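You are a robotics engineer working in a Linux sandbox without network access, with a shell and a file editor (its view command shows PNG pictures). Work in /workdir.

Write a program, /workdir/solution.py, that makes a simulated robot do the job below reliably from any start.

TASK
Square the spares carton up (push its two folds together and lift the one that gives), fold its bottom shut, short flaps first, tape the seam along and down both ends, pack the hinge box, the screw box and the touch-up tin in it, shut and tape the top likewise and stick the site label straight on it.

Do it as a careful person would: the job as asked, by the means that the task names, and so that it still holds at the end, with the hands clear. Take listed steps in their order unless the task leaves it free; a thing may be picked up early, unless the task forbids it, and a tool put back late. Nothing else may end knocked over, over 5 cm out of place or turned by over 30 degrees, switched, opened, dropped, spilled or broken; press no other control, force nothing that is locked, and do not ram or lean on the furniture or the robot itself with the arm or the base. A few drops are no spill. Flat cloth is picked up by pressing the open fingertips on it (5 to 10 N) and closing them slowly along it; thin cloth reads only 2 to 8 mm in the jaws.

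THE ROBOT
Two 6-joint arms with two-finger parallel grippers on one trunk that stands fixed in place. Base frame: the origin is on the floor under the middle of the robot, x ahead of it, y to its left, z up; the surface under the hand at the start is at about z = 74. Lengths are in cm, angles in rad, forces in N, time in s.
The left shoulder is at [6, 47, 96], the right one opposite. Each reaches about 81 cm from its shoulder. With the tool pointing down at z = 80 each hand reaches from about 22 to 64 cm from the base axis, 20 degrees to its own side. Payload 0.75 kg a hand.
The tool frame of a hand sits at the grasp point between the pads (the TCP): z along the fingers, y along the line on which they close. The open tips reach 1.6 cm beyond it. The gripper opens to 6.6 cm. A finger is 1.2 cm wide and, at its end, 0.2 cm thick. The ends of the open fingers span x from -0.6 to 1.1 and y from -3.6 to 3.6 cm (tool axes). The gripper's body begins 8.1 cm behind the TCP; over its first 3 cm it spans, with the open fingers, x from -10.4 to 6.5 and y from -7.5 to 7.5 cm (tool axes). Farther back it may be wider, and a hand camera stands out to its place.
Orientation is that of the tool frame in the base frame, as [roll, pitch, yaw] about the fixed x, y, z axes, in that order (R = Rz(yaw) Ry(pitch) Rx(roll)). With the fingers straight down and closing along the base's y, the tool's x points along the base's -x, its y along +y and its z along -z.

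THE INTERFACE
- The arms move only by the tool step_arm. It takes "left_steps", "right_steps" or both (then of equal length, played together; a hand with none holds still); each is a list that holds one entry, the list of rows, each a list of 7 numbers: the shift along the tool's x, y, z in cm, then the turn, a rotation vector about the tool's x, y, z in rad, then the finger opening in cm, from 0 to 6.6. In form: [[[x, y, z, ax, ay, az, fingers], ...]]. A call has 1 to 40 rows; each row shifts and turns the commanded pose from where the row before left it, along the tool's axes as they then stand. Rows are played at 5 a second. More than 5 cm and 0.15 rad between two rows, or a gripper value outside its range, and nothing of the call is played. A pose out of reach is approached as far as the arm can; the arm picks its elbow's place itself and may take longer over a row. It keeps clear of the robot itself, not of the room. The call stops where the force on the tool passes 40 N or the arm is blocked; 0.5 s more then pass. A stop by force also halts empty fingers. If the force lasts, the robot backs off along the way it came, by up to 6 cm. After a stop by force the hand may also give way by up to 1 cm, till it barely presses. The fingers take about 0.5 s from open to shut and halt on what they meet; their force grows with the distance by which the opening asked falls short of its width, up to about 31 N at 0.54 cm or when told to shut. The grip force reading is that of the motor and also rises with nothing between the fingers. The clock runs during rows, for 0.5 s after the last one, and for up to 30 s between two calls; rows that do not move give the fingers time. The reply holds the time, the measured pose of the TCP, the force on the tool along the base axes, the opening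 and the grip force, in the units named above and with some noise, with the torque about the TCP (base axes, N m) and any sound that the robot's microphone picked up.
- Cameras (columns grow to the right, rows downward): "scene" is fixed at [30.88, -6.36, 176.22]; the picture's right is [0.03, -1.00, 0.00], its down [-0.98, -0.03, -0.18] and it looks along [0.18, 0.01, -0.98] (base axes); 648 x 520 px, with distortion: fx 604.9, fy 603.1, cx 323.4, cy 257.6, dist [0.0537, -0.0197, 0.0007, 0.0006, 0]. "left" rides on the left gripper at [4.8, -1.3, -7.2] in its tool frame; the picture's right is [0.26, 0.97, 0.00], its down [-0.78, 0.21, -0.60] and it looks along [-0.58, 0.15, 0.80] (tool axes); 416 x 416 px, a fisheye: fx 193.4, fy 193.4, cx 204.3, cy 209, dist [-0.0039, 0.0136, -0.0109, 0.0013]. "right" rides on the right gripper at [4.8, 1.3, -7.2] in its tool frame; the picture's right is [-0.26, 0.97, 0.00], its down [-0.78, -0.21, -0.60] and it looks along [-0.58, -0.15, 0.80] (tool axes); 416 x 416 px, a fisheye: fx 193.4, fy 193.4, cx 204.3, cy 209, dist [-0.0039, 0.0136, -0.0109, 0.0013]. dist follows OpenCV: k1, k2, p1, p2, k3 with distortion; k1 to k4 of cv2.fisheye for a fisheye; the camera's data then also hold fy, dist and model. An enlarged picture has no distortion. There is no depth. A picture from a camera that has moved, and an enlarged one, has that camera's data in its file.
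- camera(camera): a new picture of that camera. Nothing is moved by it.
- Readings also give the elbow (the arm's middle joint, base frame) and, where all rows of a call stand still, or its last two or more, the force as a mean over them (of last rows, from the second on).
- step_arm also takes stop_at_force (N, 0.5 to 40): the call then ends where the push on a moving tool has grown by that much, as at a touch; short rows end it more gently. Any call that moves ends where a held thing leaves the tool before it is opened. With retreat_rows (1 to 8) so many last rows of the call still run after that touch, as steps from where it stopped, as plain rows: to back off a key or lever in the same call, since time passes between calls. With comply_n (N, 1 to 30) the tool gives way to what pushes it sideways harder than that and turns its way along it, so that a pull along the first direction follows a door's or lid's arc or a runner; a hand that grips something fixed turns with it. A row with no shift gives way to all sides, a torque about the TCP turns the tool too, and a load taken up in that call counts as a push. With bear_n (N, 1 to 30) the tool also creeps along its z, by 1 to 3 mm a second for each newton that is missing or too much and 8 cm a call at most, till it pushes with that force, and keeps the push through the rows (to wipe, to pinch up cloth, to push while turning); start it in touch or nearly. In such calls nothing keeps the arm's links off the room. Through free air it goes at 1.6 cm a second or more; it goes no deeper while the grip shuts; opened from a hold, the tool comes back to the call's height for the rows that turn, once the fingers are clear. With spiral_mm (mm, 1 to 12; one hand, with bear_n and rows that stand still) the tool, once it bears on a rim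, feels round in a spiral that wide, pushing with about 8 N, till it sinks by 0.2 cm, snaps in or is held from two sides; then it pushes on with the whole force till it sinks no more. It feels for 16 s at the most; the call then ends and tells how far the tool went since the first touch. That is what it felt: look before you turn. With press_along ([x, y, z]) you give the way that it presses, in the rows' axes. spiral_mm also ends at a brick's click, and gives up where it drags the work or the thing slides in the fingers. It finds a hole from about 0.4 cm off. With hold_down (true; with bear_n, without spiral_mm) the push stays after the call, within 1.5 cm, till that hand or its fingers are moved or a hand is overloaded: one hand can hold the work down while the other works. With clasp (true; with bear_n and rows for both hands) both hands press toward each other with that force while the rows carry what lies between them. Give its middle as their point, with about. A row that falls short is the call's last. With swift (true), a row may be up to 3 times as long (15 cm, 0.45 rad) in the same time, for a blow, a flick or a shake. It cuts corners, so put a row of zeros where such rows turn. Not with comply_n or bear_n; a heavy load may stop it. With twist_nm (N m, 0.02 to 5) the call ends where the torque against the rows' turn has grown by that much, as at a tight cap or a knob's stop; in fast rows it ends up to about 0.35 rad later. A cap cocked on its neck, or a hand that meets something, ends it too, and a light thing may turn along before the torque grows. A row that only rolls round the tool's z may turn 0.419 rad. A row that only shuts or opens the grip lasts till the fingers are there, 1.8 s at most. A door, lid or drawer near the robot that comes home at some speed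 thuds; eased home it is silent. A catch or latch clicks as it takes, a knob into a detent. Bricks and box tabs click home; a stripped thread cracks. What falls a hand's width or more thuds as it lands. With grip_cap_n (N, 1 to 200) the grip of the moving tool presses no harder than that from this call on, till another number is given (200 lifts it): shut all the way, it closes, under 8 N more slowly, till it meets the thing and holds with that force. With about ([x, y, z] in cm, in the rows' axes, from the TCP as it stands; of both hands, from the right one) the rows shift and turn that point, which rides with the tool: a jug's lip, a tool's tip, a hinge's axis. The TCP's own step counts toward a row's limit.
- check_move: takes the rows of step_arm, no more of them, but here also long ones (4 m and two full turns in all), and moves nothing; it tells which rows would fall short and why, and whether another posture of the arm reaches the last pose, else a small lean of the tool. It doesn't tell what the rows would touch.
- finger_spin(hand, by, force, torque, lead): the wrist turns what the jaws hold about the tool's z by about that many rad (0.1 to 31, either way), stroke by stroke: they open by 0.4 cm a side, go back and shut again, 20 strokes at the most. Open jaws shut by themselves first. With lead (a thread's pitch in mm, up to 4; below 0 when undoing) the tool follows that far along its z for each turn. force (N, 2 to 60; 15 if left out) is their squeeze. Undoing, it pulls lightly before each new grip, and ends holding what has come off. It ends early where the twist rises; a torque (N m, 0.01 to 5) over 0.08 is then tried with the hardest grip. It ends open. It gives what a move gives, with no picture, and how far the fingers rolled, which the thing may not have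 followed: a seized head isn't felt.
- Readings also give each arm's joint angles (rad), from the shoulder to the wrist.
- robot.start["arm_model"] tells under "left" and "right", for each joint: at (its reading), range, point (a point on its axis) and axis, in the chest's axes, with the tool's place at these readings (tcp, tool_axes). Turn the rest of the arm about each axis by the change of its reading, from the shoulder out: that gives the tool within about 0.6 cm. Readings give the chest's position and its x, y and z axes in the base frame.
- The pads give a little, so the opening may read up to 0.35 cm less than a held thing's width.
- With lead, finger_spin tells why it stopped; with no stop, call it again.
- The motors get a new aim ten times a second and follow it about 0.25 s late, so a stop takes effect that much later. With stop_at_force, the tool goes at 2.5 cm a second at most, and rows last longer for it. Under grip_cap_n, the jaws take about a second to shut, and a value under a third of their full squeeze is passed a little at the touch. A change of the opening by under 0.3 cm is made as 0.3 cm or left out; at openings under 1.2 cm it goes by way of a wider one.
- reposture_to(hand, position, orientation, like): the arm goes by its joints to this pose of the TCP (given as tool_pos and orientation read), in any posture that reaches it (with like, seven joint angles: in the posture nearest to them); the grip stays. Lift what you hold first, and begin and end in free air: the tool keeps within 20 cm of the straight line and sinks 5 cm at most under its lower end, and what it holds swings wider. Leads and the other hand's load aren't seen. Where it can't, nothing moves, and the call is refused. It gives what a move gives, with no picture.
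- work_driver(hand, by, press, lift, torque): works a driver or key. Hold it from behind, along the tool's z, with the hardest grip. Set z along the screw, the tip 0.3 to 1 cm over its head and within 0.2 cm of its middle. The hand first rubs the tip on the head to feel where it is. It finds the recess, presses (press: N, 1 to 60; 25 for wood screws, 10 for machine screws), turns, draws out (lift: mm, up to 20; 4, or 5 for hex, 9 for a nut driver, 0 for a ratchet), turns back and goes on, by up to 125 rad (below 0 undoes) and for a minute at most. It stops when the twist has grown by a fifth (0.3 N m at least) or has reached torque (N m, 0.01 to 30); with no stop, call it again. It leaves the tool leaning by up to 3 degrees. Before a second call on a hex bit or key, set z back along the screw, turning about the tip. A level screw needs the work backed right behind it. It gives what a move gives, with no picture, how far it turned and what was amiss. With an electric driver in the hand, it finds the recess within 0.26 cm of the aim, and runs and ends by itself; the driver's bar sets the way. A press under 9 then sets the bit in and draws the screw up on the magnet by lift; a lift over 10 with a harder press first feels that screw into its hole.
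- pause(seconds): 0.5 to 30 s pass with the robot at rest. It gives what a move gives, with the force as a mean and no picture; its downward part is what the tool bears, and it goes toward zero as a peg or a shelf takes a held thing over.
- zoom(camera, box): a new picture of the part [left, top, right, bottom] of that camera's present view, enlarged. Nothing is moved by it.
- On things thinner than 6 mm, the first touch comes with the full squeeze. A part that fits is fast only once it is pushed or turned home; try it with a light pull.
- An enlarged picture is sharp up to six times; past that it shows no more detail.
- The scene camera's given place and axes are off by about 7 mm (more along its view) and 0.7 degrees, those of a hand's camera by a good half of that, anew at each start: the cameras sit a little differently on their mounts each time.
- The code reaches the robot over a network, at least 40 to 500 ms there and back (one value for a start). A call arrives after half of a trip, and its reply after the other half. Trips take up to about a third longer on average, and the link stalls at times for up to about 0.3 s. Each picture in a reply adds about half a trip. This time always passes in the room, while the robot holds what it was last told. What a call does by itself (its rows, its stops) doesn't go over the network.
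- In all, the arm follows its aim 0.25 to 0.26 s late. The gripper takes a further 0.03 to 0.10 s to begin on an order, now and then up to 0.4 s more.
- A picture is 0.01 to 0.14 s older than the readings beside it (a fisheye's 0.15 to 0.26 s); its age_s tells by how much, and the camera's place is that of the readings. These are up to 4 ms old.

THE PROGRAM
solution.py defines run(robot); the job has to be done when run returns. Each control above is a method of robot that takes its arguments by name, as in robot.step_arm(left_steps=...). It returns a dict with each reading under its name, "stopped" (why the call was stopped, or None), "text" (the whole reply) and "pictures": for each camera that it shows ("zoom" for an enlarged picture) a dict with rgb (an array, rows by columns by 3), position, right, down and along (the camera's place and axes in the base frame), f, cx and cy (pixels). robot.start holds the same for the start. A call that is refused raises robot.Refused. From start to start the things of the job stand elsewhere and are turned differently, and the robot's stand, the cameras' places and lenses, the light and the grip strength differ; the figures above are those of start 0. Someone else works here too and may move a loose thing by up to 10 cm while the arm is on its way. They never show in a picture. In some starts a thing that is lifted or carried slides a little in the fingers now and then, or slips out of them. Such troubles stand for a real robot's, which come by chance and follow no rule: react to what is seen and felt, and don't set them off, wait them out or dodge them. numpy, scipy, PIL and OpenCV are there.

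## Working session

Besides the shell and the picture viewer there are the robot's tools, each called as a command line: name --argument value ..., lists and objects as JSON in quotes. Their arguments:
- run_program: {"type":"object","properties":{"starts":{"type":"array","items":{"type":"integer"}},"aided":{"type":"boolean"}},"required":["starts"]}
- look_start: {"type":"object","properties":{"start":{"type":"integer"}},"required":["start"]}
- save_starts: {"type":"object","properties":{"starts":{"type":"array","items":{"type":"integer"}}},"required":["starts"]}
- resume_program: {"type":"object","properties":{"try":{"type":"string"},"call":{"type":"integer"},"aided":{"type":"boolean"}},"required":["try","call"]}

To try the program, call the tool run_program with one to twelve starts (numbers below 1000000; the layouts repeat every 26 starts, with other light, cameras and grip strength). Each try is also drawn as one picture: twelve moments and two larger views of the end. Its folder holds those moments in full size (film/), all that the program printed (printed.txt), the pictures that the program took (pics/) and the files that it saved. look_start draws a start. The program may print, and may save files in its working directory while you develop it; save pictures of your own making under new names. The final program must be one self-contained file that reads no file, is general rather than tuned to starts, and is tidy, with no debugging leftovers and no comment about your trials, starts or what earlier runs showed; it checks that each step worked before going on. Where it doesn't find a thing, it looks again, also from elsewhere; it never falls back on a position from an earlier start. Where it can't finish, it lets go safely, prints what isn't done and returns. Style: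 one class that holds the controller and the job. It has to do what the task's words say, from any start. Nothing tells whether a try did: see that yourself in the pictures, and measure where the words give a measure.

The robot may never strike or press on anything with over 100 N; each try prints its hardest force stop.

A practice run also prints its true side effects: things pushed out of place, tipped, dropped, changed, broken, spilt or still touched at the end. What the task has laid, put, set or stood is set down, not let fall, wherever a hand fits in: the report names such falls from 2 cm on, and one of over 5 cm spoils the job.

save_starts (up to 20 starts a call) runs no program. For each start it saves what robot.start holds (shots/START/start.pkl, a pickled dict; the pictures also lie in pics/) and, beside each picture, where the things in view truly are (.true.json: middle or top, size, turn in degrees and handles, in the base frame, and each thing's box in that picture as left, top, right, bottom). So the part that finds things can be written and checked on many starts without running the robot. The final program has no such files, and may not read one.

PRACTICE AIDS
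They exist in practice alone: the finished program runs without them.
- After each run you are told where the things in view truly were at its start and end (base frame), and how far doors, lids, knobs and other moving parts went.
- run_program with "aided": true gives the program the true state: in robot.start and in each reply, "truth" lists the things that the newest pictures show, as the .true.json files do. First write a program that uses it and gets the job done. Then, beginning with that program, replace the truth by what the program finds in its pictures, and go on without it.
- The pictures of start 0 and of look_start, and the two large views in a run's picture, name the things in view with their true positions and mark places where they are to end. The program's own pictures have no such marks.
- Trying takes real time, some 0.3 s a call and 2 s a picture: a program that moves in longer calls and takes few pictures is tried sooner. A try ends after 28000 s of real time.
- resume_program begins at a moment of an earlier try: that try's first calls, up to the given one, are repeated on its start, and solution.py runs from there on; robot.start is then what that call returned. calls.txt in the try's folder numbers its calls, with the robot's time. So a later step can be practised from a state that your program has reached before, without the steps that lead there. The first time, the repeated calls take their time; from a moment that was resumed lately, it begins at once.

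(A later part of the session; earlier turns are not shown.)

run_program --starts '[6042,17223,12570,40105,50480,26769,41070,58439,11380,61639,27086,1919]'

```text
start 6042: the program ran to its end; ended at 1072 s after 514 calls; force stops 0; side effects: none; picture: runs/122_start6042/film.png
truly, at the start (base frame, cm): spares carton middle [45.0, -11.5, 74.2], turned -90.0 degrees; hinge box middle [45.1, 8.9, 75.8], turned 98.0 degrees; spares carton inside top [40.5, -11.5, 82.8], turned -90.0 degrees; screw box middle [38.4, 25.3, 75.9], turned -87.0 degrees; touch-up tin middle [28.6, 16.1, 76.0], turned -62.0 degrees; site label middle [55.5, 13.0, 81.5], turned -90.0 degrees; spares carton left bottom flap middle [36.0, -8.0, 74.9], turned to 0.0 degrees (shut 90.0, open 0.0); spares carton front bottom flap middle [35.6, -11.5, 74.2], turned to 0.0 degrees (shut 90.0, open 0.0); label feeder middle [58.1, 13.0, 77.7], turned -90.0 degrees; spares carton left wall middle [45.0, -8.0, 74.9], turned to 2.0 degrees (shut 90.0, open 0.0); spares carton back bottom flap middle [35.6, -28.5, 75.2], turned to 0.0 degrees (shut 90.0, open 0.0); spares carton left top flap middle [54.0, -8.0, 74.9], turned to 0.0 degrees (shut 90.0, open 0.0); spares carton back wall middle [45.0, -28.5, 75.2], turned to 178.0 degrees (shut 90.0, open 0.0); spares carton front top flap middle [54.4, -11.5, 74.2], turned to 0.0 degrees (shut 90.0, open 0.0)
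truly, at the end (base frame, cm): spares carton middle [36.2, -19.1, 79.2], turned 146.0 degrees; site label middle [43.4, -8.5, 84.5], turned -124.0 degrees; spares carton front top flap middle [38.7, -15.5, 84.3], turned to 90.1 degrees (shut 90.0, open 0.0); red tape gun middle [46.0, -53.6, 76.9], turned 4.0 degrees; spares carton left top flap middle [47.3, -16.2, 83.9], turned to 90.0 degrees (shut 90.0, open 0.0); spares carton right top flap middle [34.4, -7.2, 83.9], turned to 90.0 degrees (shut 90.0, open 0.0); spares carton left wall middle [51.0, -18.5, 79.2], turned to 88.0 degrees (shut 90.0, open 0.0)
truly, parts that move: spares carton left bottom flap turns from 90 (shut) to 0 (open) degrees: 0 at the start, -17.1 to 138.1 on the way, 89.7 at the end; spares carton front bottom flap turns from 90 (shut) to 0 (open) degrees: 0 at the start, -2.8 to 90.3 on the way, 90 at the end; spares carton left wall turns from 90 (shut) to 0 (open) degrees: 2 at the start, 2 to 135 on the way, 88 at the end; spares carton back bottom flap turns from 90 (shut) to 0 (open) degrees: 0 at the start, -0.4 to 90.3 on the way, 90 at the end; spares carton left top flap turns from 90 (shut) to 0 (open) degrees: 0 at the start, 0 to 129.9 on the way, 90 at the end; spares carton back wall turns from 90 (shut) to 0 (open) degrees: 178 at the start, 45 to 178 on the way, 92 at the end; spares carton front top flap turns from 90 (shut) to 0 (open) degrees: 0 at the start, -2.5 to 90.3 on the way, 90.1 at the end; spares carton back top flap turns from 90 (shut) to 0 (open) degrees: 0 at the start, -5.4 to 90.3 on the way, 90.3 at the end
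The carton is packed, taped and labelled.

start 17223: the program ran to its end; ended at 1195 s after 574 calls; force stops 0; side effects: none; picture: runs/122_start17223/film.png
truly, at the start (base frame, cm): hinge box middle [43.4, 10.5, 75.8], turned 118.0 degrees; spares carton inside top [39.6, -15.2, 82.8], turned -102.0 degrees; screw box middle [31.7, 4.6, 75.9], turned 148.0 degrees; touch-up tin middle [32.2, 16.3, 76.0], turned 82.0 degrees; site label middle [62.6, 4.6, 81.5], turned -55.0 degrees; spares carton back wall middle [40.5, -32.8, 75.2], turned to 178.0 degrees (shut 90.0, open 0.0); spares carton back top flap middle [49.6, -34.7, 75.2], turned to 0.0 degrees (shut 90.0, open 0.0); spares carton back bottom flap middle [31.3, -30.8, 75.2], turned to 0.0 degrees (shut 90.0, open 0.0); spares carton left wall middle [44.7, -12.7, 74.9], turned to 2.0 degrees (shut 90.0, open 0.0); spares carton front top flap middle [53.2, -18.1, 74.2], turned to 0.0 degrees (shut 90.0, open 0.0); spares carton front bottom flap middle [34.8, -14.2, 74.2], turned to 0.0 degrees (shut 90.0, open 0.0); spares carton left top flap middle [53.5, -14.6, 74.9], turned to 0.0 degrees (shut 90.0, open 0.0); spares carton left bottom flap middle [35.9, -10.9, 74.9], turned to 0.0 degrees (shut 90.0, open 0.0); carton leaflet middle [70.5, -26.5, 87.3], turned -92.0 degrees; red tape gun middle [55.5, -57.0, 76.9], turned -1.0 degrees; label feeder middle [64.7, 6.1, 77.7], turned -55.0 degrees
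truly, at the end (base frame, cm): spares carton middle [32.8, -35.3, 79.2], turned 142.0 degrees; site label middle [41.5, -24.9, 84.5], turned -128.0 degrees; spares carton front top flap middle [35.5, -31.9, 84.3], turned to 90.1 degrees (shut 90.0, open 0.0); spares carton left top flap middle [44.2, -33.3, 83.9], turned to 90.0 degrees (shut 90.0, open 0.0); spares carton right top flap middle [31.9, -23.5, 83.9], turned to 90.0 degrees (shut 90.0, open 0.0); spares carton back top flap middle [40.5, -24.8, 84.3], turned to 90.3 degrees (shut 90.0, open 0.0); spares carton left wall middle [47.6, -35.8, 79.2], turned to 88.6 degrees (shut 90.0, open 0.0); spares carton right wall middle [28.4, -20.9, 79.2], turned to 88.6 degrees (shut 90.0, open 0.0); spares carton back wall middle [43.2, -21.4, 79.2], turned to 91.4 degrees (shut 90.0, open 0.0)
truly, parts that move: spares carton back wall turns from 90 (shut) to 0 (open) degrees: 178 at the start, 45 to 178 on the way, 91.4 at the end; spares carton back top flap turns from 90 (shut) to 0 (open) degrees: 0 at the start, -1.1 to 90.3 on the way, 90.3 at the end; spares carton back bottom flap turns from 90 (shut) to 0 (open) degrees: 0 at the start, -1.4 to 90.3 on the way, 90 at the end; spares carton left wall turns from 90 (shut) to 0 (open) degrees: 2 at the start, 2 to 135 on the way, 88.6 at the end; spares carton front top flap turns from 90 (shut) to 0 (open) degrees: 0 at the start, -1.9 to 90.3 on the way, 90.1 at the end; spares carton front bottom flap turns from 90 (shut) to 0 (open) degrees: 0 at the start, -3.2 to 90.3 on the way, 90 at the end; spares carton left top flap turns from 90 (shut) to 0 (open) degrees: 0 at the start, 0 to 129.9 on the way, 90 at the end; spares carton left bottom flap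 turns from 90 (shut) to 0 (open) degrees: 0 at the start, -17.2 to 137.5 on the way, 89.7 at the end
The carton is packed, taped and labelled.

start 12570: the program ran to its end; ended at 1105 s after 522 calls; force stops 0; side effects: none; picture: runs/122_start12570/film.png
truly, at the start (base frame, cm): spares carton middle [54.9, -19.5, 74.2], turned -91.0 degrees; hinge box middle [45.2, 0.5, 75.8], turned -90.0 degrees; spares carton inside top [50.4, -19.5, 82.8], turned -91.0 degrees; screw box middle [47.3, 12.0, 75.9], turned -82.0 degrees; touch-up tin middle [57.3, 18.2, 76.0], turned -37.0 degrees; site label middle [63.1, 5.3, 81.5], turned -111.0 degrees; spares carton left bottom flap middle [45.9, -15.9, 74.9], turned to 0.0 degrees (shut 90.0, open 0.0); spares carton front bottom flap middle [45.5, -19.4, 74.2], turned to 0.0 degrees (shut 90.0, open 0.0); spares carton back bottom flap middle [45.2, -36.4, 75.2], turned to 0.0 degrees (shut 90.0, open 0.0); spares carton left wall middle [54.9, -16.0, 74.9], turned to 2.0 degrees (shut 90.0, open 0.0); spares carton back wall middle [54.6, -36.5, 75.2], turned to 178.0 degrees (shut 90.0, open 0.0)
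truly, at the end (base frame, cm): spares carton middle [37.5, -18.2, 79.2], turned 147.0 degrees; site label middle [44.8, -7.8, 84.5], turned -123.0 degrees; spares carton front top flap middle [39.9, -14.6, 84.3], turned to 90.2 degrees (shut 90.0, open 0.0); spares carton left top flap middle [48.7, -15.3, 83.9], turned to 90.0 degrees (shut 90.0, open 0.0); spares carton right top flap middle [35.6, -6.5, 83.9], turned to 90.0 degrees (shut 90.0, open 0.0); spares carton left wall middle [52.3, -17.5, 79.2], turned to 88.5 degrees (shut 90.0, open 0.0)
truly, parts that move: spares carton left bottom flap turns from 90 (shut) to 0 (open) degrees: 0 at the start, -17.1 to 135.3 on the way, 89.7 at the end; spares carton front bottom flap turns from 90 (shut) to 0 (open) degrees: 0 at the start, -1.5 to 90.3 on the way, 90 at the end; spares carton back bottom flap turns from 90 (shut) to 0 (open) degrees: 0 at the start, -1.4 to 90.3 on the way, 90 at the end; spares carton left wall turns from 90 (shut) to 0 (open) degrees: 2 at the start, 2 to 135 on the way, 88.5 at the end; spares carton back wall turns from 90 (shut) to 0 (open) degrees: 178 at the start, 45 to 178 on the way, 91.5 at the end; spares carton left top flap turns from 90 (shut) to 0 (open) degrees: 0 at the start, -0.4 to 129.8 on the way, 90 at the end; spares carton front top flap turns from 90 (shut) to 0 (open) degrees: 0 at the start, -1.7 to 90.3 on the way, 90.2 at the end; spares carton right bottom flap turns from 90 (shut) to 0 (open) degrees: -0 at the start, -18.3 to 135.9 on the way, 89.7 at the end
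The carton is packed, taped and labelled.

start 40105: the program ran to its end; ended at 1196 s after 517 calls; force stops 0; side effects: none; picture: runs/122_start40105/film.png
truly, at the start (base frame, cm): spares carton middle [46.0, -10.0, 74.2], turned -76.0 degrees; hinge box middle [55.9, 34.4, 75.8], turned -68.0 degrees; spares carton inside top [41.7, -11.1, 82.8], turned -76.0 degrees; screw box middle [46.9, 15.1, 75.9], turned -63.0 degrees; touch-up tin middle [45.4, 31.4, 76.0], turned -94.0 degrees; site label middle [60.9, 14.0, 81.5], turned -84.0 degrees; spares carton left bottom flap middle [36.5, -8.8, 74.9], turned to 0.0 degrees (shut 90.0, open 0.0); spares carton front bottom flap middle [37.0, -12.3, 74.2], turned to 0.0 degrees (shut 90.0, open 0.0); spares carton left wall middle [45.2, -6.6, 74.9], turned to 2.0 degrees (shut 90.0, open 0.0); spares carton back bottom flap middle [41.2, -28.8, 75.2], turned to 0.0 degrees (shut 90.0, open 0.0); spares carton left top flap middle [53.9, -4.3, 74.9], turned to 0.0 degrees (shut 90.0, open 0.0); spares carton back wall middle [50.3, -26.4, 75.2], turned to 178.0 degrees (shut 90.0, open 0.0); spares carton front top flap middle [55.1, -7.7, 74.2], turned to 0.0 degrees (shut 90.0, open 0.0); label feeder middle [63.5, 14.2, 77.7], turned -84.0 degrees; spares carton back top flap middle [59.4, -24.1, 75.2], turned to 0.0 degrees (shut 90.0, open 0.0)
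truly, at the end (base frame, cm): spares carton middle [38.5, -19.6, 79.2], turned 145.0 degrees; site label middle [45.8, -9.1, 84.5], turned -126.0 degrees; spares carton front top flap middle [41.0, -16.1, 84.3], turned to 90.1 degrees (shut 90.0, open 0.0); spares carton left top flap middle [49.6, -16.9, 83.9], turned to 90.0 degrees (shut 90.0, open 0.0); spares carton right top flap middle [36.8, -7.7, 83.9], turned to 90.0 degrees (shut 90.0, open 0.0); spares carton left wall middle [53.2, -19.2, 79.2], turned to 87.8 degrees (shut 90.0, open 0.0); spares carton back top flap middle [45.4, -8.5, 84.3], turned to 90.3 degrees (shut 90.0, open 0.0)
truly, parts that move: spares carton left bottom flap turns from 90 (shut) to 0 (open) degrees: 0 at the start, -18.5 to 135.2 on the way, 89.7 at the end; spares carton front bottom flap turns from 90 (shut) to 0 (open) degrees: 0 at the start, -3.1 to 90.3 on the way, 90 at the end; spares carton left wall turns from 90 (shut) to 0 (open) degrees: 2 at the start, 2 to 135 on the way, 87.8 at the end; spares carton back bottom flap turns from 90 (shut) to 0 (open) degrees: 0 at the start, -1.4 to 90.3 on the way, 90 at the end; spares carton left top flap turns from 90 (shut) to 0 (open) degrees: 0 at the start, 0 to 129.8 on the way, 90 at the end; spares carton back wall turns from 90 (shut) to 0 (open) degrees: 178 at the start, 45 to 178 on the way, 92.2 at the end; spares carton front top flap turns from 90 (shut) to 0 (open) degrees: 0 at the start, -2.6 to 90.3 on the way, 90.1 at the end; spares carton back top flap turns from 90 (shut) to 0 (open) degrees: 0 at the start, -1.1 to 90.3 on the way, 90.3 at the end
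The carton is packed, taped and labelled.

start 50480: the program ran to its end; ended at 1114 s after 521 calls; force stops 0; side effects: none; picture: runs/122_start50480/film.png
truly, at the start (base frame, cm): hinge box middle [43.5, 23.5, 75.8], turned -46.0 degrees; spares carton inside top [39.0, -6.8, 82.8], turned -91.0 degrees; screw box middle [45.1, 11.7, 75.9], turned -92.0 degrees; touch-up tin middle [30.0, 23.1, 76.0], turned 79.0 degrees; site label middle [55.5, 13.0, 81.5], turned -90.0 degrees; spares carton left bottom flap middle [34.6, -3.2, 74.9], turned to 0.0 degrees (shut 90.0, open 0.0); spares carton front bottom flap middle [34.1, -6.7, 74.2], turned to 0.0 degrees (shut 90.0, open 0.0); spares carton left wall middle [43.6, -3.4, 74.9], turned to 2.0 degrees (shut 90.0, open 0.0); spares carton back bottom flap middle [33.7, -23.7, 75.2], turned to 0.0 degrees (shut 90.0, open 0.0); spares carton back wall middle [43.1, -23.9, 75.2], turned to 178.0 degrees (shut 90.0, open 0.0); spares carton left top flap middle [52.6, -3.6, 74.9], turned to 0.0 degrees (shut 90.0, open 0.0); spares carton front top flap middle [52.9, -7.1, 74.2], turned to 0.0 degrees (shut 90.0, open 0.0); spares carton back top flap middle [52.5, -24.1, 75.2], turned to 0.0 degrees (shut 90.0, open 0.0); label feeder middle [58.1, 13.0, 77.7], turned -90.0 degrees
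truly, at the end (base frame, cm): spares carton middle [36.3, -18.8, 79.2], turned 145.0 degrees; site label middle [43.6, -8.2, 84.5], turned -126.0 degrees; spares carton front top flap middle [38.8, -15.2, 84.3], turned to 90.1 degrees (shut 90.0, open 0.0); red tape gun middle [47.8, -52.8, 76.9], turned 5.0 degrees; spares carton left top flap middle [47.4, -16.1, 83.9], turned to 90.0 degrees (shut 90.0, open 0.0); spares carton left wall middle [51.1, -18.4, 79.2], turned to 87.9 degrees (shut 90.0, open 0.0); spares carton right top flap middle [34.6, -6.9, 83.9], turned to 90.0 degrees (shut 90.0, open 0.0); spares carton back top flap middle [43.3, -7.7, 84.3], turned to 90.3 degrees (shut 90.0, open 0.0)
truly, parts that move: spares carton left bottom flap turns from 90 (shut) to 0 (open) degrees: 0 at the start, -16.7 to 136.1 on the way, 89.7 at the end; spares carton front bottom flap turns from 90 (shut) to 0 (open) degrees: 0 at the start, -1.9 to 90.3 on the way, 90 at the end; spares carton left wall turns from 90 (shut) to 0 (open) degrees: 2 at the start, 2 to 135 on the way, 87.9 at the end; spares carton back bottom flap turns from 90 (shut) to 0 (open) degrees: 0 at the start, -0.7 to 90.3 on the way, 90 at the end; spares carton back wall turns from 90 (shut) to 0 (open) degrees: 178 at the start, 45 to 178 on the way, 92.1 at the end; spares carton left top flap turns from 90 (shut) to 0 (open) degrees: 0 at the start, 0 to 129.7 on the way, 90 at the end; spares carton front top flap turns from 90 (shut) to 0 (open) degrees: 0 at the start, -2.1 to 90.3 on the way, 90.1 at the end; spares carton back top flap turns from 90 (shut) to 0 (open) degrees: 0 at the start, -2.7 to 90.3 on the way, 90.3 at the end
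The carton is packed, taped and labelled.

start 26769: the program ran to its end; ended at 1112 s after 523 calls; force stops 0; side effects: none; picture: runs/122_start26769/film.png
truly, at the start (base frame, cm): spares carton middle [47.0, -7.5, 74.2], turned -85.0 degrees; hinge box middle [44.3, 14.7, 75.8], turned 9.0 degrees; spares carton inside top [42.6, -7.9, 82.8], turned -85.0 degrees; screw box middle [46.6, 26.7, 75.9], turned 173.0 degrees; touch-up tin middle [30.2, 13.4, 76.0], turned 10.0 degrees; site label middle [61.9, 16.9, 81.5], turned -109.0 degrees; spares carton left bottom flap middle [37.8, -4.8, 74.9], turned to 0.0 degrees (shut 90.0, open 0.0); spares carton front bottom flap middle [37.7, -8.3, 74.2], turned to 0.0 degrees (shut 90.0, open 0.0); spares carton left wall middle [46.7, -4.0, 74.9], turned to 2.0 degrees (shut 90.0, open 0.0); spares carton back bottom flap middle [39.1, -25.2, 75.2], turned to 0.0 degrees (shut 90.0, open 0.0); spares carton back wall middle [48.5, -24.4, 75.2], turned to 178.0 degrees (shut 90.0, open 0.0); spares carton left top flap middle [55.7, -3.2, 74.9], turned to 0.0 degrees (shut 90.0, open 0.0); spares carton front top flap middle [56.4, -6.7, 74.2], turned to 0.0 degrees (shut 90.0, open 0.0); spares carton back top flap middle [57.8, -23.6, 75.2], turned to 0.0 degrees (shut 90.0, open 0.0); label feeder middle [64.4, 16.1, 77.7], turned -109.0 degrees
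truly, at the end (base frame, cm): spares carton middle [35.0, -20.5, 79.2], turned 142.0 degrees; site label middle [43.0, -10.4, 84.5], turned -128.0 degrees; spares carton front top flap middle [37.7, -17.1, 84.3], turned to 90.1 degrees (shut 90.0, open 0.0); red tape gun middle [46.3, -47.0, 76.9], turned 31.0 degrees; spares carton left top flap middle [46.3, -18.4, 83.9], turned to 90.0 degrees (shut 90.0, open 0.0); spares carton left wall middle [49.8, -20.9, 79.2], turned to 87.9 degrees (shut 90.0, open 0.0); spares carton right top flap middle [34.0, -8.6, 83.9], turned to 90.0 degrees (shut 90.0, open 0.0); spares carton back top flap middle [42.5, -9.8, 84.3], turned to 90.3 degrees (shut 90.0, open 0.0)
truly, parts that move: spares carton left bottom flap turns from 90 (shut) to 0 (open) degrees: 0 at the start, -19 to 138.7 on the way, 89.7 at the end; spares carton front bottom flap turns from 90 (shut) to 0 (open) degrees: 0 at the start, -3.4 to 90.3 on the way, 90 at the end; spares carton left wall turns from 90 (shut) to 0 (open) degrees: 2 at the start, 2 to 135 on the way, 87.9 at the end; spares carton back bottom flap turns from 90 (shut) to 0 (open) degrees: 0 at the start, 0 to 90.3 on the way, 90 at the end; spares carton back wall turns from 90 (shut) to 0 (open) degrees: 178 at the start, 45 to 178 on the way, 92.1 at the end; spares carton left top flap turns from 90 (shut) to 0 (open) degrees: 0 at the start, 0 to 129.9 on the way, 90 at the end; spares carton front top flap turns from 90 (shut) to 0 (open) degrees: 0 at the start, -2.8 to 90.3 on the way, 90.1 at the end; spares carton back top flap turns from 90 (shut) to 0 (open) degrees: 0 at the start, -1.4 to 90.3 on the way, 90.3 at the end
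The carton is packed, taped and labelled.

start 41070: the program ran to its end; ended at 1170 s after 522 calls; force stops 0; side effects: none; picture: runs/122_start41070/film.png
truly, at the start (base frame, cm): spares carton middle [33.0, -15.0, 74.2], turned -53.0 degrees; hinge box middle [41.6, 27.7, 75.8], turned 26.0 degrees; spares carton inside top [29.5, -17.7, 82.8], turned -53.0 degrees; screw box middle [29.2, 3.8, 75.9], turned 88.0 degrees; touch-up tin middle [32.7, 12.1, 76.0], turned -63.0 degrees; site label middle [56.3, 9.8, 81.5], turned -58.0 degrees; spares carton back wall middle [43.3, -28.6, 75.2], turned to 178.0 degrees (shut 90.0, open 0.0); spares carton back top flap middle [50.8, -22.9, 75.2], turned to 0.0 degrees (shut 90.0, open 0.0); spares carton front top flap middle [40.5, -9.4, 74.2], turned to 0.0 degrees (shut 90.0, open 0.0); spares carton back bottom flap middle [35.8, -34.2, 75.2], turned to 0.0 degrees (shut 90.0, open 0.0); spares carton left wall middle [30.9, -12.2, 74.9], turned to 2.0 degrees (shut 90.0, open 0.0); spares carton left top flap middle [38.1, -6.8, 74.9], turned to 0.0 degrees (shut 90.0, open 0.0); spares carton front bottom flap middle [25.6, -20.7, 74.2], turned to 0.0 degrees (shut 90.0, open 0.0); spares carton left bottom flap middle [23.7, -17.7, 74.9], turned to 0.0 degrees (shut 90.0, open 0.0); label feeder middle [58.5, 11.2, 77.7], turned -58.0 degrees; red tape gun middle [40.2, -57.1, 76.9], turned 16.0 degrees
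truly, at the end (base frame, cm): spares carton middle [39.8, -32.3, 79.2], turned 146.0 degrees; site label middle [46.4, -21.7, 84.5], turned -123.0 degrees; spares carton front top flap middle [42.2, -28.7, 84.3], turned to 90.1 degrees (shut 90.0, open 0.0); spares carton right top flap middle [37.8, -20.5, 83.9], turned to 90.0 degrees (shut 90.0, open 0.0); spares carton left top flap middle [50.8, -29.4, 83.9], turned to 90.0 degrees (shut 90.0, open 0.0); spares carton back top flap middle [46.5, -21.1, 84.3], turned to 90.3 degrees (shut 90.0, open 0.0); red tape gun middle [41.0, -56.4, 76.9], turned 16.0 degrees; spares carton right wall middle [34.1, -18.2, 79.2], turned to 87.9 degrees (shut 90.0, open 0.0); spares carton left wall middle [54.5, -31.6, 79.2], turned to 87.9 degrees (shut 90.0, open 0.0); spares carton back wall middle [48.8, -17.5, 79.2], turned to 92.1 degrees (shut 90.0, open 0.0)
truly, parts that move: spares carton back wall turns from 90 (shut) to 0 (open) degrees: 178 at the start, 45 to 178 on the way, 92.1 at the end; spares carton back top flap turns from 90 (shut) to 0 (open) degrees: 0 at the start, -2.9 to 90.3 on the way, 90.3 at the end; spares carton front top flap turns from 90 (shut) to 0 (open) degrees: 0 at the start, -2.1 to 90.3 on the way, 90.1 at the end; spares carton back bottom flap turns from 90 (shut) to 0 (open) degrees: 0 at the start, -0.5 to 90.3 on the way, 90 at the end; spares carton left wall turns from 90 (shut) to 0 (open) degrees: 2 at the start, 2 to 135 on the way, 87.9 at the end; spares carton left top flap turns from 90 (shut) to 0 (open) degrees: 0 at the start, 0 to 129.8 on the way, 90 at the end; spares carton front bottom flap turns from 90 (shut) to 0 (open) degrees: 0 at the start, -2.1 to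 90.3 on the way, 90 at the end; spares carton left bottom flap turns from 90 (shut) to 0 (open) degrees: 0 at the start, -16.9 to 138.5 on the way, 89.7 at the end
The carton is packed, taped and labelled.

start 58439: the program ran to its end; ended at 1095 s after 514 calls; force stops 0; side effects: none; picture: runs/122_start58439/film.png
truly, at the start (base frame, cm): hinge box middle [43.3, 11.3, 75.8], turned 74.0 degrees; spares carton inside top [40.0, -12.2, 82.8], turned -94.0 degrees; screw box middle [32.2, 7.8, 75.9], turned -57.0 degrees; touch-up tin middle [45.8, 25.7, 76.0], turned -175.0 degrees; site label middle [60.0, 12.0, 81.5], turned -99.0 degrees; spares carton front bottom flap middle [35.1, -11.9, 74.2], turned to 0.0 degrees (shut 90.0, open 0.0); spares carton left bottom flap middle [35.7, -8.4, 74.9], turned to 0.0 degrees (shut 90.0, open 0.0); spares carton left wall middle [44.6, -8.9, 74.9], turned to 2.0 degrees (shut 90.0, open 0.0); spares carton back bottom flap middle [34.0, -28.8, 75.2], turned to 0.0 degrees (shut 90.0, open 0.0); spares carton back wall middle [43.4, -29.4, 75.2], turned to 178.0 degrees (shut 90.0, open 0.0); spares carton left top flap middle [53.6, -9.5, 74.9], turned to 0.0 degrees (shut 90.0, open 0.0); spares carton front top flap middle [53.8, -13.0, 74.2], turned to 0.0 degrees (shut 90.0, open 0.0); spares carton back top flap middle [52.8, -30.0, 75.2], turned to 0.0 degrees (shut 90.0, open 0.0); label feeder middle [62.5, 11.6, 77.7], turned -99.0 degrees
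truly, at the end (base frame, cm): spares carton middle [37.0, -19.7, 79.2], turned 147.0 degrees; site label middle [44.3, -8.7, 84.5], turned -123.0 degrees; spares carton front top flap middle [39.3, -16.0, 84.3], turned to 90.1 degrees (shut 90.0, open 0.0); red tape gun middle [42.4, -57.9, 76.9], turned 6.0 degrees; spares carton left top flap middle [48.0, -16.6, 83.9], turned to 90.0 degrees (shut 90.0, open 0.0); spares carton right top flap middle [34.9, -7.8, 83.9], turned to 90.0 degrees (shut 90.0, open 0.0); spares carton left wall middle [51.7, -18.8, 79.2], turned to 87.9 degrees (shut 90.0, open 0.0); spares carton back top flap middle [43.6, -8.4, 84.3], turned to 90.3 degrees (shut 90.0, open 0.0)
truly, parts that move: spares carton front bottom flap turns from 90 (shut) to 0 (open) degrees: 0 at the start, -2.7 to 90.3 on the way, 90 at the end; spares carton left bottom flap turns from 90 (shut) to 0 (open) degrees: 0 at the start, -15.7 to 137.9 on the way, 89.7 at the end; spares carton left wall turns from 90 (shut) to 0 (open) degrees: 2 at the start, 2 to 135 on the way, 87.9 at the end; spares carton back bottom flap turns from 90 (shut) to 0 (open) degrees: 0 at the start, -0.7 to 90.3 on the way, 90 at the end; spares carton back wall turns from 90 (shut) to 0 (open) degrees: 178 at the start, 45 to 178 on the way, 92.1 at the end; spares carton left top flap turns from 90 (shut) to 0 (open) degrees: 0 at the start, 0 to 129.8 on the way, 90 at the end; spares carton front top flap turns from 90 (shut) to 0 (open) degrees: 0 at the start, -2.5 to 90.3 on the way, 90.1 at the end; spares carton back top flap turns from 90 (shut) to 0 (open) degrees: 0 at the start, -1.3 to 90.3 on the way, 90.3 at the end
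Trying again, as a move ended early: stopped in row 5 (left hand): the held thing left the tool; the commanded pose is now the measured one.
The carton is packed, taped and labelled.

start 11380: the program ran to its end; ended at 1192 s after 556 calls; force stops 0; side effects: none; picture: runs/122_start11380/film.png
truly, at the start (base frame, cm): spares carton middle [41.3, -12.3, 74.2], turned -54.0 degrees; hinge box middle [45.1, 16.9, 75.8], turned -96.0 degrees; spares carton inside top [37.7, -14.9, 82.8], turned -54.0 degrees; screw box middle [34.3, 11.7, 75.9], turned -124.0 degrees; touch-up tin middle [33.2, 21.3, 76.0], turned -146.0 degrees; site label middle [58.2, 20.2, 81.5], turned -95.0 degrees; spares carton left bottom flap middle [31.9, -14.8, 74.9], turned to 0.0 degrees (shut 90.0, open 0.0); spares carton front bottom flap middle [33.7, -17.8, 74.2], turned to 0.0 degrees (shut 90.0, open 0.0); spares carton left wall middle [39.2, -9.5, 74.9], turned to 2.0 degrees (shut 90.0, open 0.0); spares carton left top flap middle [46.4, -4.1, 74.9], turned to 0.0 degrees (shut 90.0, open 0.0); spares carton front top flap middle [48.8, -6.7, 74.2], turned to 0.0 degrees (shut 90.0, open 0.0); spares carton back bottom flap middle [43.7, -31.5, 75.2], turned to 0.0 degrees (shut 90.0, open 0.0); spares carton back wall middle [51.3, -26.0, 75.2], turned to 178.0 degrees (shut 90.0, open 0.0); label feeder middle [60.8, 20.0, 77.7], turned -95.0 degrees; spares carton back top flap middle [58.9, -20.4, 75.2], turned to 0.0 degrees (shut 90.0, open 0.0)
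truly, at the end (base frame, cm): spares carton middle [36.4, -18.5, 79.2], turned 146.0 degrees; site label middle [43.8, -8.0, 84.5], turned -126.0 degrees; spares carton front top flap middle [38.8, -14.9, 84.3], turned to 90.1 degrees (shut 90.0, open 0.0); red tape gun middle [44.6, -53.2, 76.9], turned 0.0 degrees; spares carton left top flap middle [47.5, -15.7, 83.9], turned to 90.0 degrees (shut 90.0, open 0.0); spares carton left wall middle [51.1, -18.0, 79.2], turned to 88.0 degrees (shut 90.0, open 0.0); spares carton right top flap middle [34.6, -6.6, 83.9], turned to 90.0 degrees (shut 90.0, open 0.0); spares carton back top flap middle [43.3, -7.4, 84.3], turned to 90.3 degrees (shut 90.0, open 0.0)
truly, parts that move: spares carton left bottom flap turns from 90 (shut) to 0 (open) degrees: 0 at the start, -16.1 to 137.6 on the way, 89.7 at the end; spares carton front bottom flap turns from 90 (shut) to 0 (open) degrees: 0 at the start, -3 to 90.3 on the way, 90 at the end; spares carton left wall turns from 90 (shut) to 0 (open) degrees: 2 at the start, 2 to 135 on the way, 88 at the end; spares carton left top flap turns from 90 (shut) to 0 (open) degrees: 0 at the start, 0 to 129.8 on the way, 90 at the end; spares carton front top flap turns from 90 (shut) to 0 (open) degrees: 0 at the start, -1.7 to 90.3 on the way, 90.1 at the end; spares carton back bottom flap turns from 90 (shut) to 0 (open) degrees: 0 at the start, -0.3 to 90.3 on the way, 90 at the end; spares carton back wall turns from 90 (shut) to 0 (open) degrees: 178 at the start, 45 to 178 on the way, 92 at the end; spares carton back top flap turns from 90 (shut) to 0 (open) degrees: 0 at the start, -1.6 to 90.3 on the way, 90.3 at the end
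Trying again, as the gun has slipped.
The carton is packed, taped and labelled.

start 61639: the program ran to its end; ended at 1190 s after 551 calls; force stops 0; side effects: none; picture: runs/122_start61639/film.png
truly, at the start (base frame, cm): spares carton middle [37.4, -18.5, 74.2], turned -106.0 degrees; hinge box middle [38.9, 14.6, 75.8], turned -115.0 degrees; spares carton inside top [33.1, -17.3, 82.8], turned -106.0 degrees; screw box middle [39.3, 0.8, 75.9], turned -79.0 degrees; touch-up tin middle [28.7, 2.1, 76.0], turned 103.0 degrees; site label middle [51.7, 8.0, 81.5], turned -82.0 degrees; label feeder middle [54.3, 8.4, 77.7], turned -82.0 degrees; spares carton left bottom flap middle [29.6, -12.6, 74.9], turned to 0.0 degrees (shut 90.0, open 0.0); spares carton left wall middle [38.3, -15.1, 74.9], turned to 2.0 degrees (shut 90.0, open 0.0); spares carton front bottom flap middle [28.3, -15.9, 74.2], turned to 0.0 degrees (shut 90.0, open 0.0); spares carton back wall middle [32.8, -34.8, 75.2], turned to 178.0 degrees (shut 90.0, open 0.0); spares carton left top flap middle [47.0, -17.5, 74.9], turned to 0.0 degrees (shut 90.0, open 0.0); spares carton front top flap middle [46.4, -21.0, 74.2], turned to 0.0 degrees (shut 90.0, open 0.0); spares carton back bottom flap middle [23.7, -32.3, 75.2], turned to 0.0 degrees (shut 90.0, open 0.0); spares carton back top flap middle [41.8, -37.4, 75.2], turned to 0.0 degrees (shut 90.0, open 0.0)
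truly, at the end (base frame, cm): spares carton middle [37.9, -23.6, 79.2], turned 145.0 degrees; site label middle [45.2, -13.1, 84.5], turned -125.0 degrees; spares carton front top flap middle [40.4, -20.0, 84.3], turned to 90.1 degrees (shut 90.0, open 0.0); spares carton left top flap middle [49.0, -20.9, 83.9], turned to 90.0 degrees (shut 90.0, open 0.0); red tape gun middle [42.6, -56.6, 76.9], turned 0.0 degrees; spares carton right top flap middle [36.2, -11.7, 83.9], turned to 90.0 degrees (shut 90.0, open 0.0); spares carton back top flap middle [44.9, -12.5, 84.3], turned to 90.3 degrees (shut 90.0, open 0.0); spares carton left wall middle [52.7, -23.2, 79.2], turned to 87.9 degrees (shut 90.0, open 0.0)
truly, parts that move: spares carton left bottom flap turns from 90 (shut) to 0 (open) degrees: 0 at the start, -19.4 to 138.4 on the way, 89.7 at the end; spares carton left wall turns from 90 (shut) to 0 (open) degrees: 2 at the start, 2 to 135 on the way, 87.9 at the end; spares carton front bottom flap turns from 90 (shut) to 0 (open) degrees: 0 at the start, -2.7 to 90.3 on the way, 90 at the end; spares carton back wall turns from 90 (shut) to 0 (open) degrees: 178 at the start, 45 to 178 on the way, 92.1 at the end; spares carton left top flap turns from 90 (shut) to 0 (open) degrees: 0 at the start, 0 to 129.8 on the way, 90 at the end; spares carton front top flap turns from 90 (shut) to 0 (open) degrees: 0 at the start, -1.7 to 90.3 on the way, 90.1 at the end; spares carton back bottom flap turns from 90 (shut) to 0 (open) degrees: 0 at the start, -0.7 to 90.3 on the way, 90 at the end; spares carton back top flap turns from 90 (shut) to 0 (open) degrees: 0 at the start, -7.4 to 90.3 on the way, 90.3 at the end
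The carton is packed, taped and labelled.

start 27086: the program ran to its end; ended at 1097 s after 502 calls; force stops 0; side effects: none; picture: runs/122_start27086/film.png
truly, at the start (base frame, cm): hinge box middle [48.0, 17.5, 75.8], turned -87.0 degrees; spares carton inside top [45.5, -6.5, 82.8], turned -90.0 degrees; screw box middle [34.1, 11.5, 75.9], turned 170.0 degrees; touch-up tin middle [48.4, 30.3, 76.0], turned -25.0 degrees; site label middle [60.5, 18.0, 81.5], turned -90.0 degrees; spares carton front bottom flap middle [40.6, -6.5, 74.2], turned to 0.0 degrees (shut 90.0, open 0.0); spares carton left bottom flap middle [41.0, -3.0, 74.9], turned to 0.0 degrees (shut 90.0, open 0.0); spares carton back bottom flap middle [40.6, -23.5, 75.2], turned to 0.0 degrees (shut 90.0, open 0.0); spares carton left wall middle [50.0, -3.0, 74.9], turned to 2.0 degrees (shut 90.0, open 0.0); spares carton back wall middle [50.0, -23.5, 75.2], turned to 178.0 degrees (shut 90.0, open 0.0); spares carton left top flap middle [59.0, -3.0, 74.9], turned to 0.0 degrees (shut 90.0, open 0.0); spares carton front top flap middle [59.4, -6.5, 74.2], turned to 0.0 degrees (shut 90.0, open 0.0); spares carton back top flap middle [59.4, -23.5, 75.2], turned to 0.0 degrees (shut 90.0, open 0.0); label feeder middle [63.1, 18.0, 77.7], turned -90.0 degrees
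truly, at the end (base frame, cm): spares carton middle [36.9, -18.6, 79.2], turned 147.0 degrees; site label middle [43.8, -8.2, 84.5], turned -124.0 degrees; spares carton front top flap middle [39.2, -15.0, 84.3], turned to 90.1 degrees (shut 90.0, open 0.0); spares carton left top flap middle [48.0, -15.6, 83.9], turned to 90.0 degrees (shut 90.0, open 0.0); red tape gun middle [51.8, -48.0, 76.9], turned 5.0 degrees; spares carton right top flap middle [34.9, -6.9, 83.9], turned to 90.0 degrees (shut 90.0, open 0.0); spares carton left wall middle [51.7, -17.8, 79.2], turned to 88.4 degrees (shut 90.0, open 0.0); spares carton back top flap middle [43.6, -7.4, 84.3], turned to 90.3 degrees (shut 90.0, open 0.0)
truly, parts that move: spares carton front bottom flap turns from 90 (shut) to 0 (open) degrees: 0 at the start, -4.1 to 90.3 on the way, 90 at the end; spares carton left bottom flap turns from 90 (shut) to 0 (open) degrees: 0 at the start, -17.5 to 138.3 on the way, 89.7 at the end; spares carton back bottom flap turns from 90 (shut) to 0 (open) degrees: 0 at the start, -0.7 to 90.3 on the way, 90 at the end; spares carton left wall turns from 90 (shut) to 0 (open) degrees: 2 at the start, 2 to 135 on the way, 88.4 at the end; spares carton back wall turns from 90 (shut) to 0 (open) degrees: 178 at the start, 45 to 178 on the way, 91.6 at the end; spares carton left top flap turns from 90 (shut) to 0 (open) degrees: 0 at the start, 0 to 129.8 on the way, 90 at the end; spares carton front top flap turns from 90 (shut) to 0 (open) degrees: 0 at the start, -1.5 to 90.3 on the way, 90.1 at the end; spares carton back top flap turns from 90 (shut) to 0 (open) degrees: 0 at the start, -3.2 to 90.3 on the way, 90.3 at the end
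The carton is packed, taped and labelled.

start 1919: the program ran to its end; ended at 1175 s after 532 calls; force stops 0; side effects: none; picture: runs/122_start1919/film.png
truly, at the start (base frame, cm): hinge box middle [43.1, 3.4, 75.8], turned 21.0 degrees; spares carton inside top [40.5, -16.5, 82.8], turned -90.0 degrees; screw box middle [30.5, -0.3, 75.9], turned -119.0 degrees; touch-up tin middle [29.7, 16.7, 76.0], turned 47.0 degrees; site label middle [55.5, 8.0, 81.5], turned -90.0 degrees; spares carton back bottom flap middle [35.6, -33.5, 75.2], turned to 0.0 degrees (shut 90.0, open 0.0); spares carton back wall middle [45.0, -33.5, 75.2], turned to 178.0 degrees (shut 90.0, open 0.0); spares carton front bottom flap middle [35.6, -16.5, 74.2], turned to 0.0 degrees (shut 90.0, open 0.0); spares carton back top flap middle [54.4, -33.5, 75.2], turned to 0.0 degrees (shut 90.0, open 0.0); spares carton left bottom flap middle [36.0, -13.0, 74.9], turned to 0.0 degrees (shut 90.0, open 0.0); spares carton left wall middle [45.0, -13.0, 74.9], turned to 2.0 degrees (shut 90.0, open 0.0); spares carton front top flap middle [54.4, -16.5, 74.2], turned to 0.0 degrees (shut 90.0, open 0.0); spares carton left top flap middle [54.0, -13.0, 74.9], turned to 0.0 degrees (shut 90.0, open 0.0); label feeder middle [58.1, 8.0, 77.7], turned -90.0 degrees; red tape gun middle [45.9, -58.3, 76.9], turned 5.0 degrees; carton leaflet middle [79.9, -25.0, 87.3], turned -90.0 degrees
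truly, at the end (base frame, cm): spares carton middle [36.1, -24.1, 79.2], turned 148.0 degrees; site label middle [43.0, -13.2, 84.5], turned -122.0 degrees; spares carton front top flap middle [38.3, -20.4, 84.3], turned to 90.1 degrees (shut 90.0, open 0.0); spares carton left top flap middle [47.0, -20.8, 83.9], turned to 90.0 degrees (shut 90.0, open 0.0); spares carton right top flap middle [33.7, -12.3, 83.9], turned to 90.0 degrees (shut 90.0, open 0.0); red tape gun middle [45.3, -57.8, 76.9], turned 5.0 degrees; spares carton back top flap middle [42.3, -12.6, 84.3], turned to 90.3 degrees (shut 90.0, open 0.0); spares carton left wall middle [50.7, -22.9, 79.2], turned to 87.7 degrees (shut 90.0, open 0.0); spares carton right wall middle [30.0, -10.1, 79.2], turned to 87.7 degrees (shut 90.0, open 0.0)
truly, parts that move: spares carton back bottom flap turns from 90 (shut) to 0 (open) degrees: 0 at the start, -1.4 to 90.3 on the way, 90 at the end; spares carton back wall turns from 90 (shut) to 0 (open) degrees: 178 at the start, 45 to 178 on the way, 92.3 at the end; spares carton front bottom flap turns from 90 (shut) to 0 (open) degrees: 0 at the start, -4.2 to 90.3 on the way, 90 at the end; spares carton back top flap turns from 90 (shut) to 0 (open) degrees: 0 at the start, -1.1 to 90.3 on the way, 90.3 at the end; spares carton left bottom flap turns from 90 (shut) to 0 (open) degrees: 0 at the start, -19.5 to 136.9 on the way, 89.7 at the end; spares carton left wall turns from 90 (shut) to 0 (open) degrees: 2 at the start, 2 to 135 on the way, 87.7 at the end; spares carton front top flap turns from 90 (shut) to 0 (open) degrees: 0 at the start, -2.4 to 90.3 on the way, 90.1 at the end; spares carton left top flap turns from 90 (shut) to 0 (open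) degrees: 0 at the start, 0 to 129.2 on the way, 90 at the end
The carton is packed, taped and labelled.
```

View /workdir/runs/122_start6042/film.png

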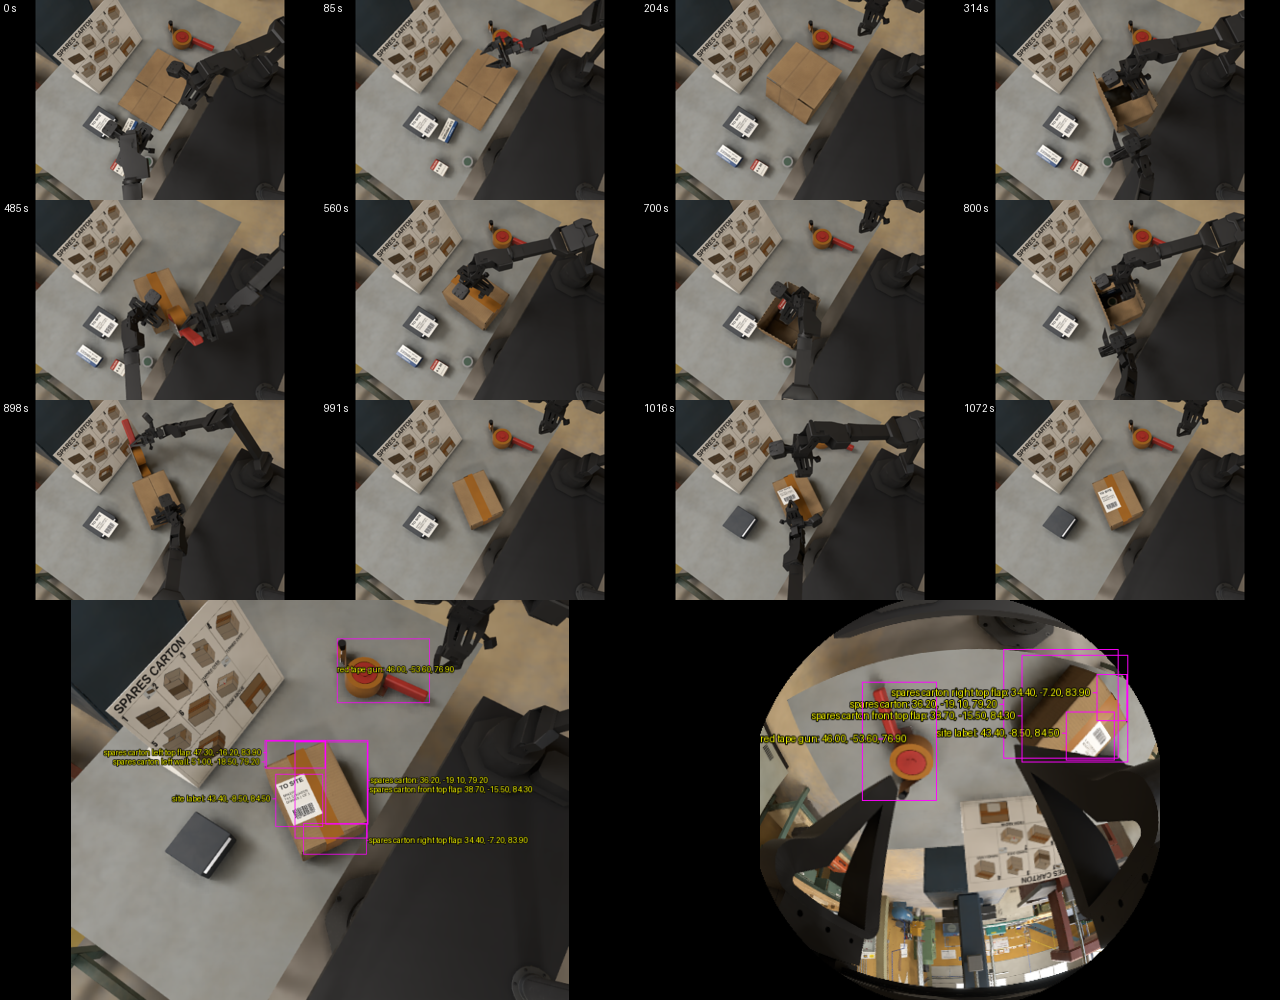

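```bash
cd /workdir; ls runs/122_start6042 runs/122_start6042/film; ls runs/122_start6042/pics | wc -l; ls runs/122_start6042/pics | grep png | tr '\n' ' '; cat pk.py; cat pm.py
```

```text
runs/122_start6042:
calls.txt
film
film.png
pics
printed.txt
solution.py

runs/122_start6042/film:
00_0s.png
01_85s.png
02_204s.png
03_314s.png
04_485s.png
05_560s.png
06_700s.png
07_800s.png
08_898s.png
09_991s.png
10_1016s.png
11_1072s.png
294
000_left.png 000_right.png 000_scene.png 004_scene.png 007_left.png 009_left.png 012_left.png 014_left.png 017_left.png 019_left.png 022_left.png 024_left.png 028_left.png 031_left.png 033_left.png 037_right.png 039_right.png 042_right.png 045_right.png 047_right.png 050_right.png 052_right.png 055_right.png 057_right.png 060_right.png 062_right.png 063_scene.png 067_left.png 079_left.png 080_left.png 081_right.png 082_scene.png 085_left.png 086_right.png 088_scene.png 095_right.png 096_scene.png 099_left.png 100_right.png 101_scene.png 122_right.png 123_scene.png 125_right.png 126_scene.png 129_right.png 130_scene.png 133_left.png 134_right.png 135_scene.png 146_right.png 147_scene.png 150_left.png 151_right.png 152_scene.png 159_right.png 160_scene.png 163_left.png 164_right.png 165_scene.png 176_right.png 177_scene.png 180_left.png 181_right.png 182_scene.png 195_left.png 196_right.png 197_scene.png 210_left.png 211_right.png 212_scene.png 216_right.png 221_right.png 223_scene.png 227_right.png 228_scene.png 275_right.png 276_scene.png 287_right.png 288_scene.png 291_left.png 292_right.png 293_scene.png 301_right.png 302_scene.png 304_right.png 305_scene.png 310_right.png 311_scene.png 316_left.png 317_right.png 318_scene.png 331_right.png 332_scene.png 335_left.png 336_right.png 337_scene.png 347_right.png 348_scene.png 351_left.png 357_right.png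 358_scene.png 365_left.png 371_right.png 372_scene.png 379_left.png 385_right.png 386_scene.png 393_left.png 394_right.png 395_scene.png 401_right.png 402_scene.png 405_left.png 406_right.png 407_scene.png 417_right.png 418_scene.png 421_left.png 422_right.png 423_scene.png 435_left.png 436_right.png 437_scene.png 449_left.png 450_right.png 451_scene.png 455_right.png 460_right.png 461_scene.png 465_right.png 466_scene.png 500_right.png 501_scene.png 511_right.png 512_scene.png 514_left.png 515_scene.png 522_right.png 523_scene.png 525_right.png 526_scene.png 528_right.png 529_scene.png 543_right.png 544_scene.png 546_right.png 547_scene.png """pk.py RUN_START,... : the tape unrolled (far end, top, near end) from the peek pictures -> /tmp/a.png"""
import sys,glob,pickle,numpy as np,cv2
sys.path.insert(0,'/workdir')
import solution as S
from solution import *
rows=[]
for key in sys.argv[1].split(','):
  for d in sorted(glob.glob(f'/workdir/runs/{key.replace("_","_start")}'+('' if '_' in key else '_start*'))):
    D=[(f,pickle.load(open(f,'rb'))) for f in sorted(glob.glob(d+'/dump/*.pkl'))]
    for i,(f,x) in enumerate(D):
        if x['where'].startswith('peek') and x['src']=='left':
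            st='upright' if 'upright' in x['spots'] else 'inverted'; K=placed(x['spots'][st],RIM[st]); parts=[]
            top=[y for _,y in D[:i] if y['src']=='scene'][-1]; far=D[i+1][1] if i+1<len(D) and D[i+1][1]['where'].startswith('peek') else x
            for y,pts in ((far,lambda s,a:np.stack([0*s-12.2,a,s],-1)),(top,lambda s,a:np.stack([s,a,0*s],-1)),(x,lambda s,a:np.stack([0*s+12.2,a,-8-s],-1))):
                b=S.Packer.__new__(S.Packer); b.now,b.errors,b.grey=y['now'],y['errors'],y['grey']; b.jaw={h:3 for h in HANDS}; b.load={h:NO_LOAD for h in HANDS}
                v=b.view(y['src'],y['pic']); s=np.arange(-12,12,.08) if y is top else np.arange(-8,0,.08)
                ss,aa=np.meshgrid(s,np.arange(-4,4,.08)); uv=project(y['pic'],b.eye(v),app(K,pts(ss,aa))).astype(np.float32)
                im=cv2.remap(np.asarray(y['pic']['rgb'],np.uint8),uv[...,0],uv[...,1],cv2.INTER_LINEAR).astype(float); im*=150/np.median(im[...,0]+1); im[:,-1]=0; parts.append(np.clip(im,0,255).astype(np.uint8))
            im=np.ascontiguousarray(np.hstack(parts)); cv2.putText(im,d[-11:].replace('start','')+st[:3],(110,12),0,.45,(255,255,0),1); im[-2:]=255; im[:,-3:]=255; rows.append(im)
while len(rows)%3: rows.append(0*rows[0])
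cv2.imwrite('/tmp/a.png',np.vstack([np.hstack(rows[i:i+3]) for i in range(0,len(rows),3)])[...,::-1])
"""pm.py COLS SCALE RUN_START:n,n : montage of pics/ -> /tmp/a.png"""
import sys,glob,cv2,numpy as np
cols,scale=int(sys.argv[1]),float(sys.argv[2]); ims=[]; crop=None
for a in sys.argv[3:]:
    if a.startswith('crop='): crop=list(map(int,a[5:].split(','))) if a[5:] else None; continue
    r,cs=a.split(':'); run,st=r.split('_')
    for c in cs.split(','):
        f=sorted(glob.glob(f'/workdir/runs/{run}_start{st}/pics/*.png')); f=[x for x in f if int(x.split('/')[-1].split('_')[0])>=int(c)][0]
        im=cv2.imread(f)
        if crop and 'scene' in f: im=im[crop[1]:crop[3],crop[0]:crop[2]]
        im=cv2.resize(im,None,fx=scale,fy=scale,interpolation=cv2.INTER_CUBIC if scale>1 else cv2.INTER_AREA)
        cv2.putText(im,f"{st}:{f.split('/')[-1]}",(3,12),0,.4,(0,255,255)); ims.append(im)
H=max(i.shape[0] for i in ims); W=max(i.shape[1] for i in ims)
ims=[np.pad(i,((0,H-i.shape[0]+2),(0,W-i.shape[1]+2),(0,0))) for i in ims]
while len(ims)%cols: ims.append(ims[0]*0)
cv2.imwrite('/tmp/a.png',np.vstack([np.hstack(ims[i:i+cols]) for i in range(0,len(ims),cols)]))
```

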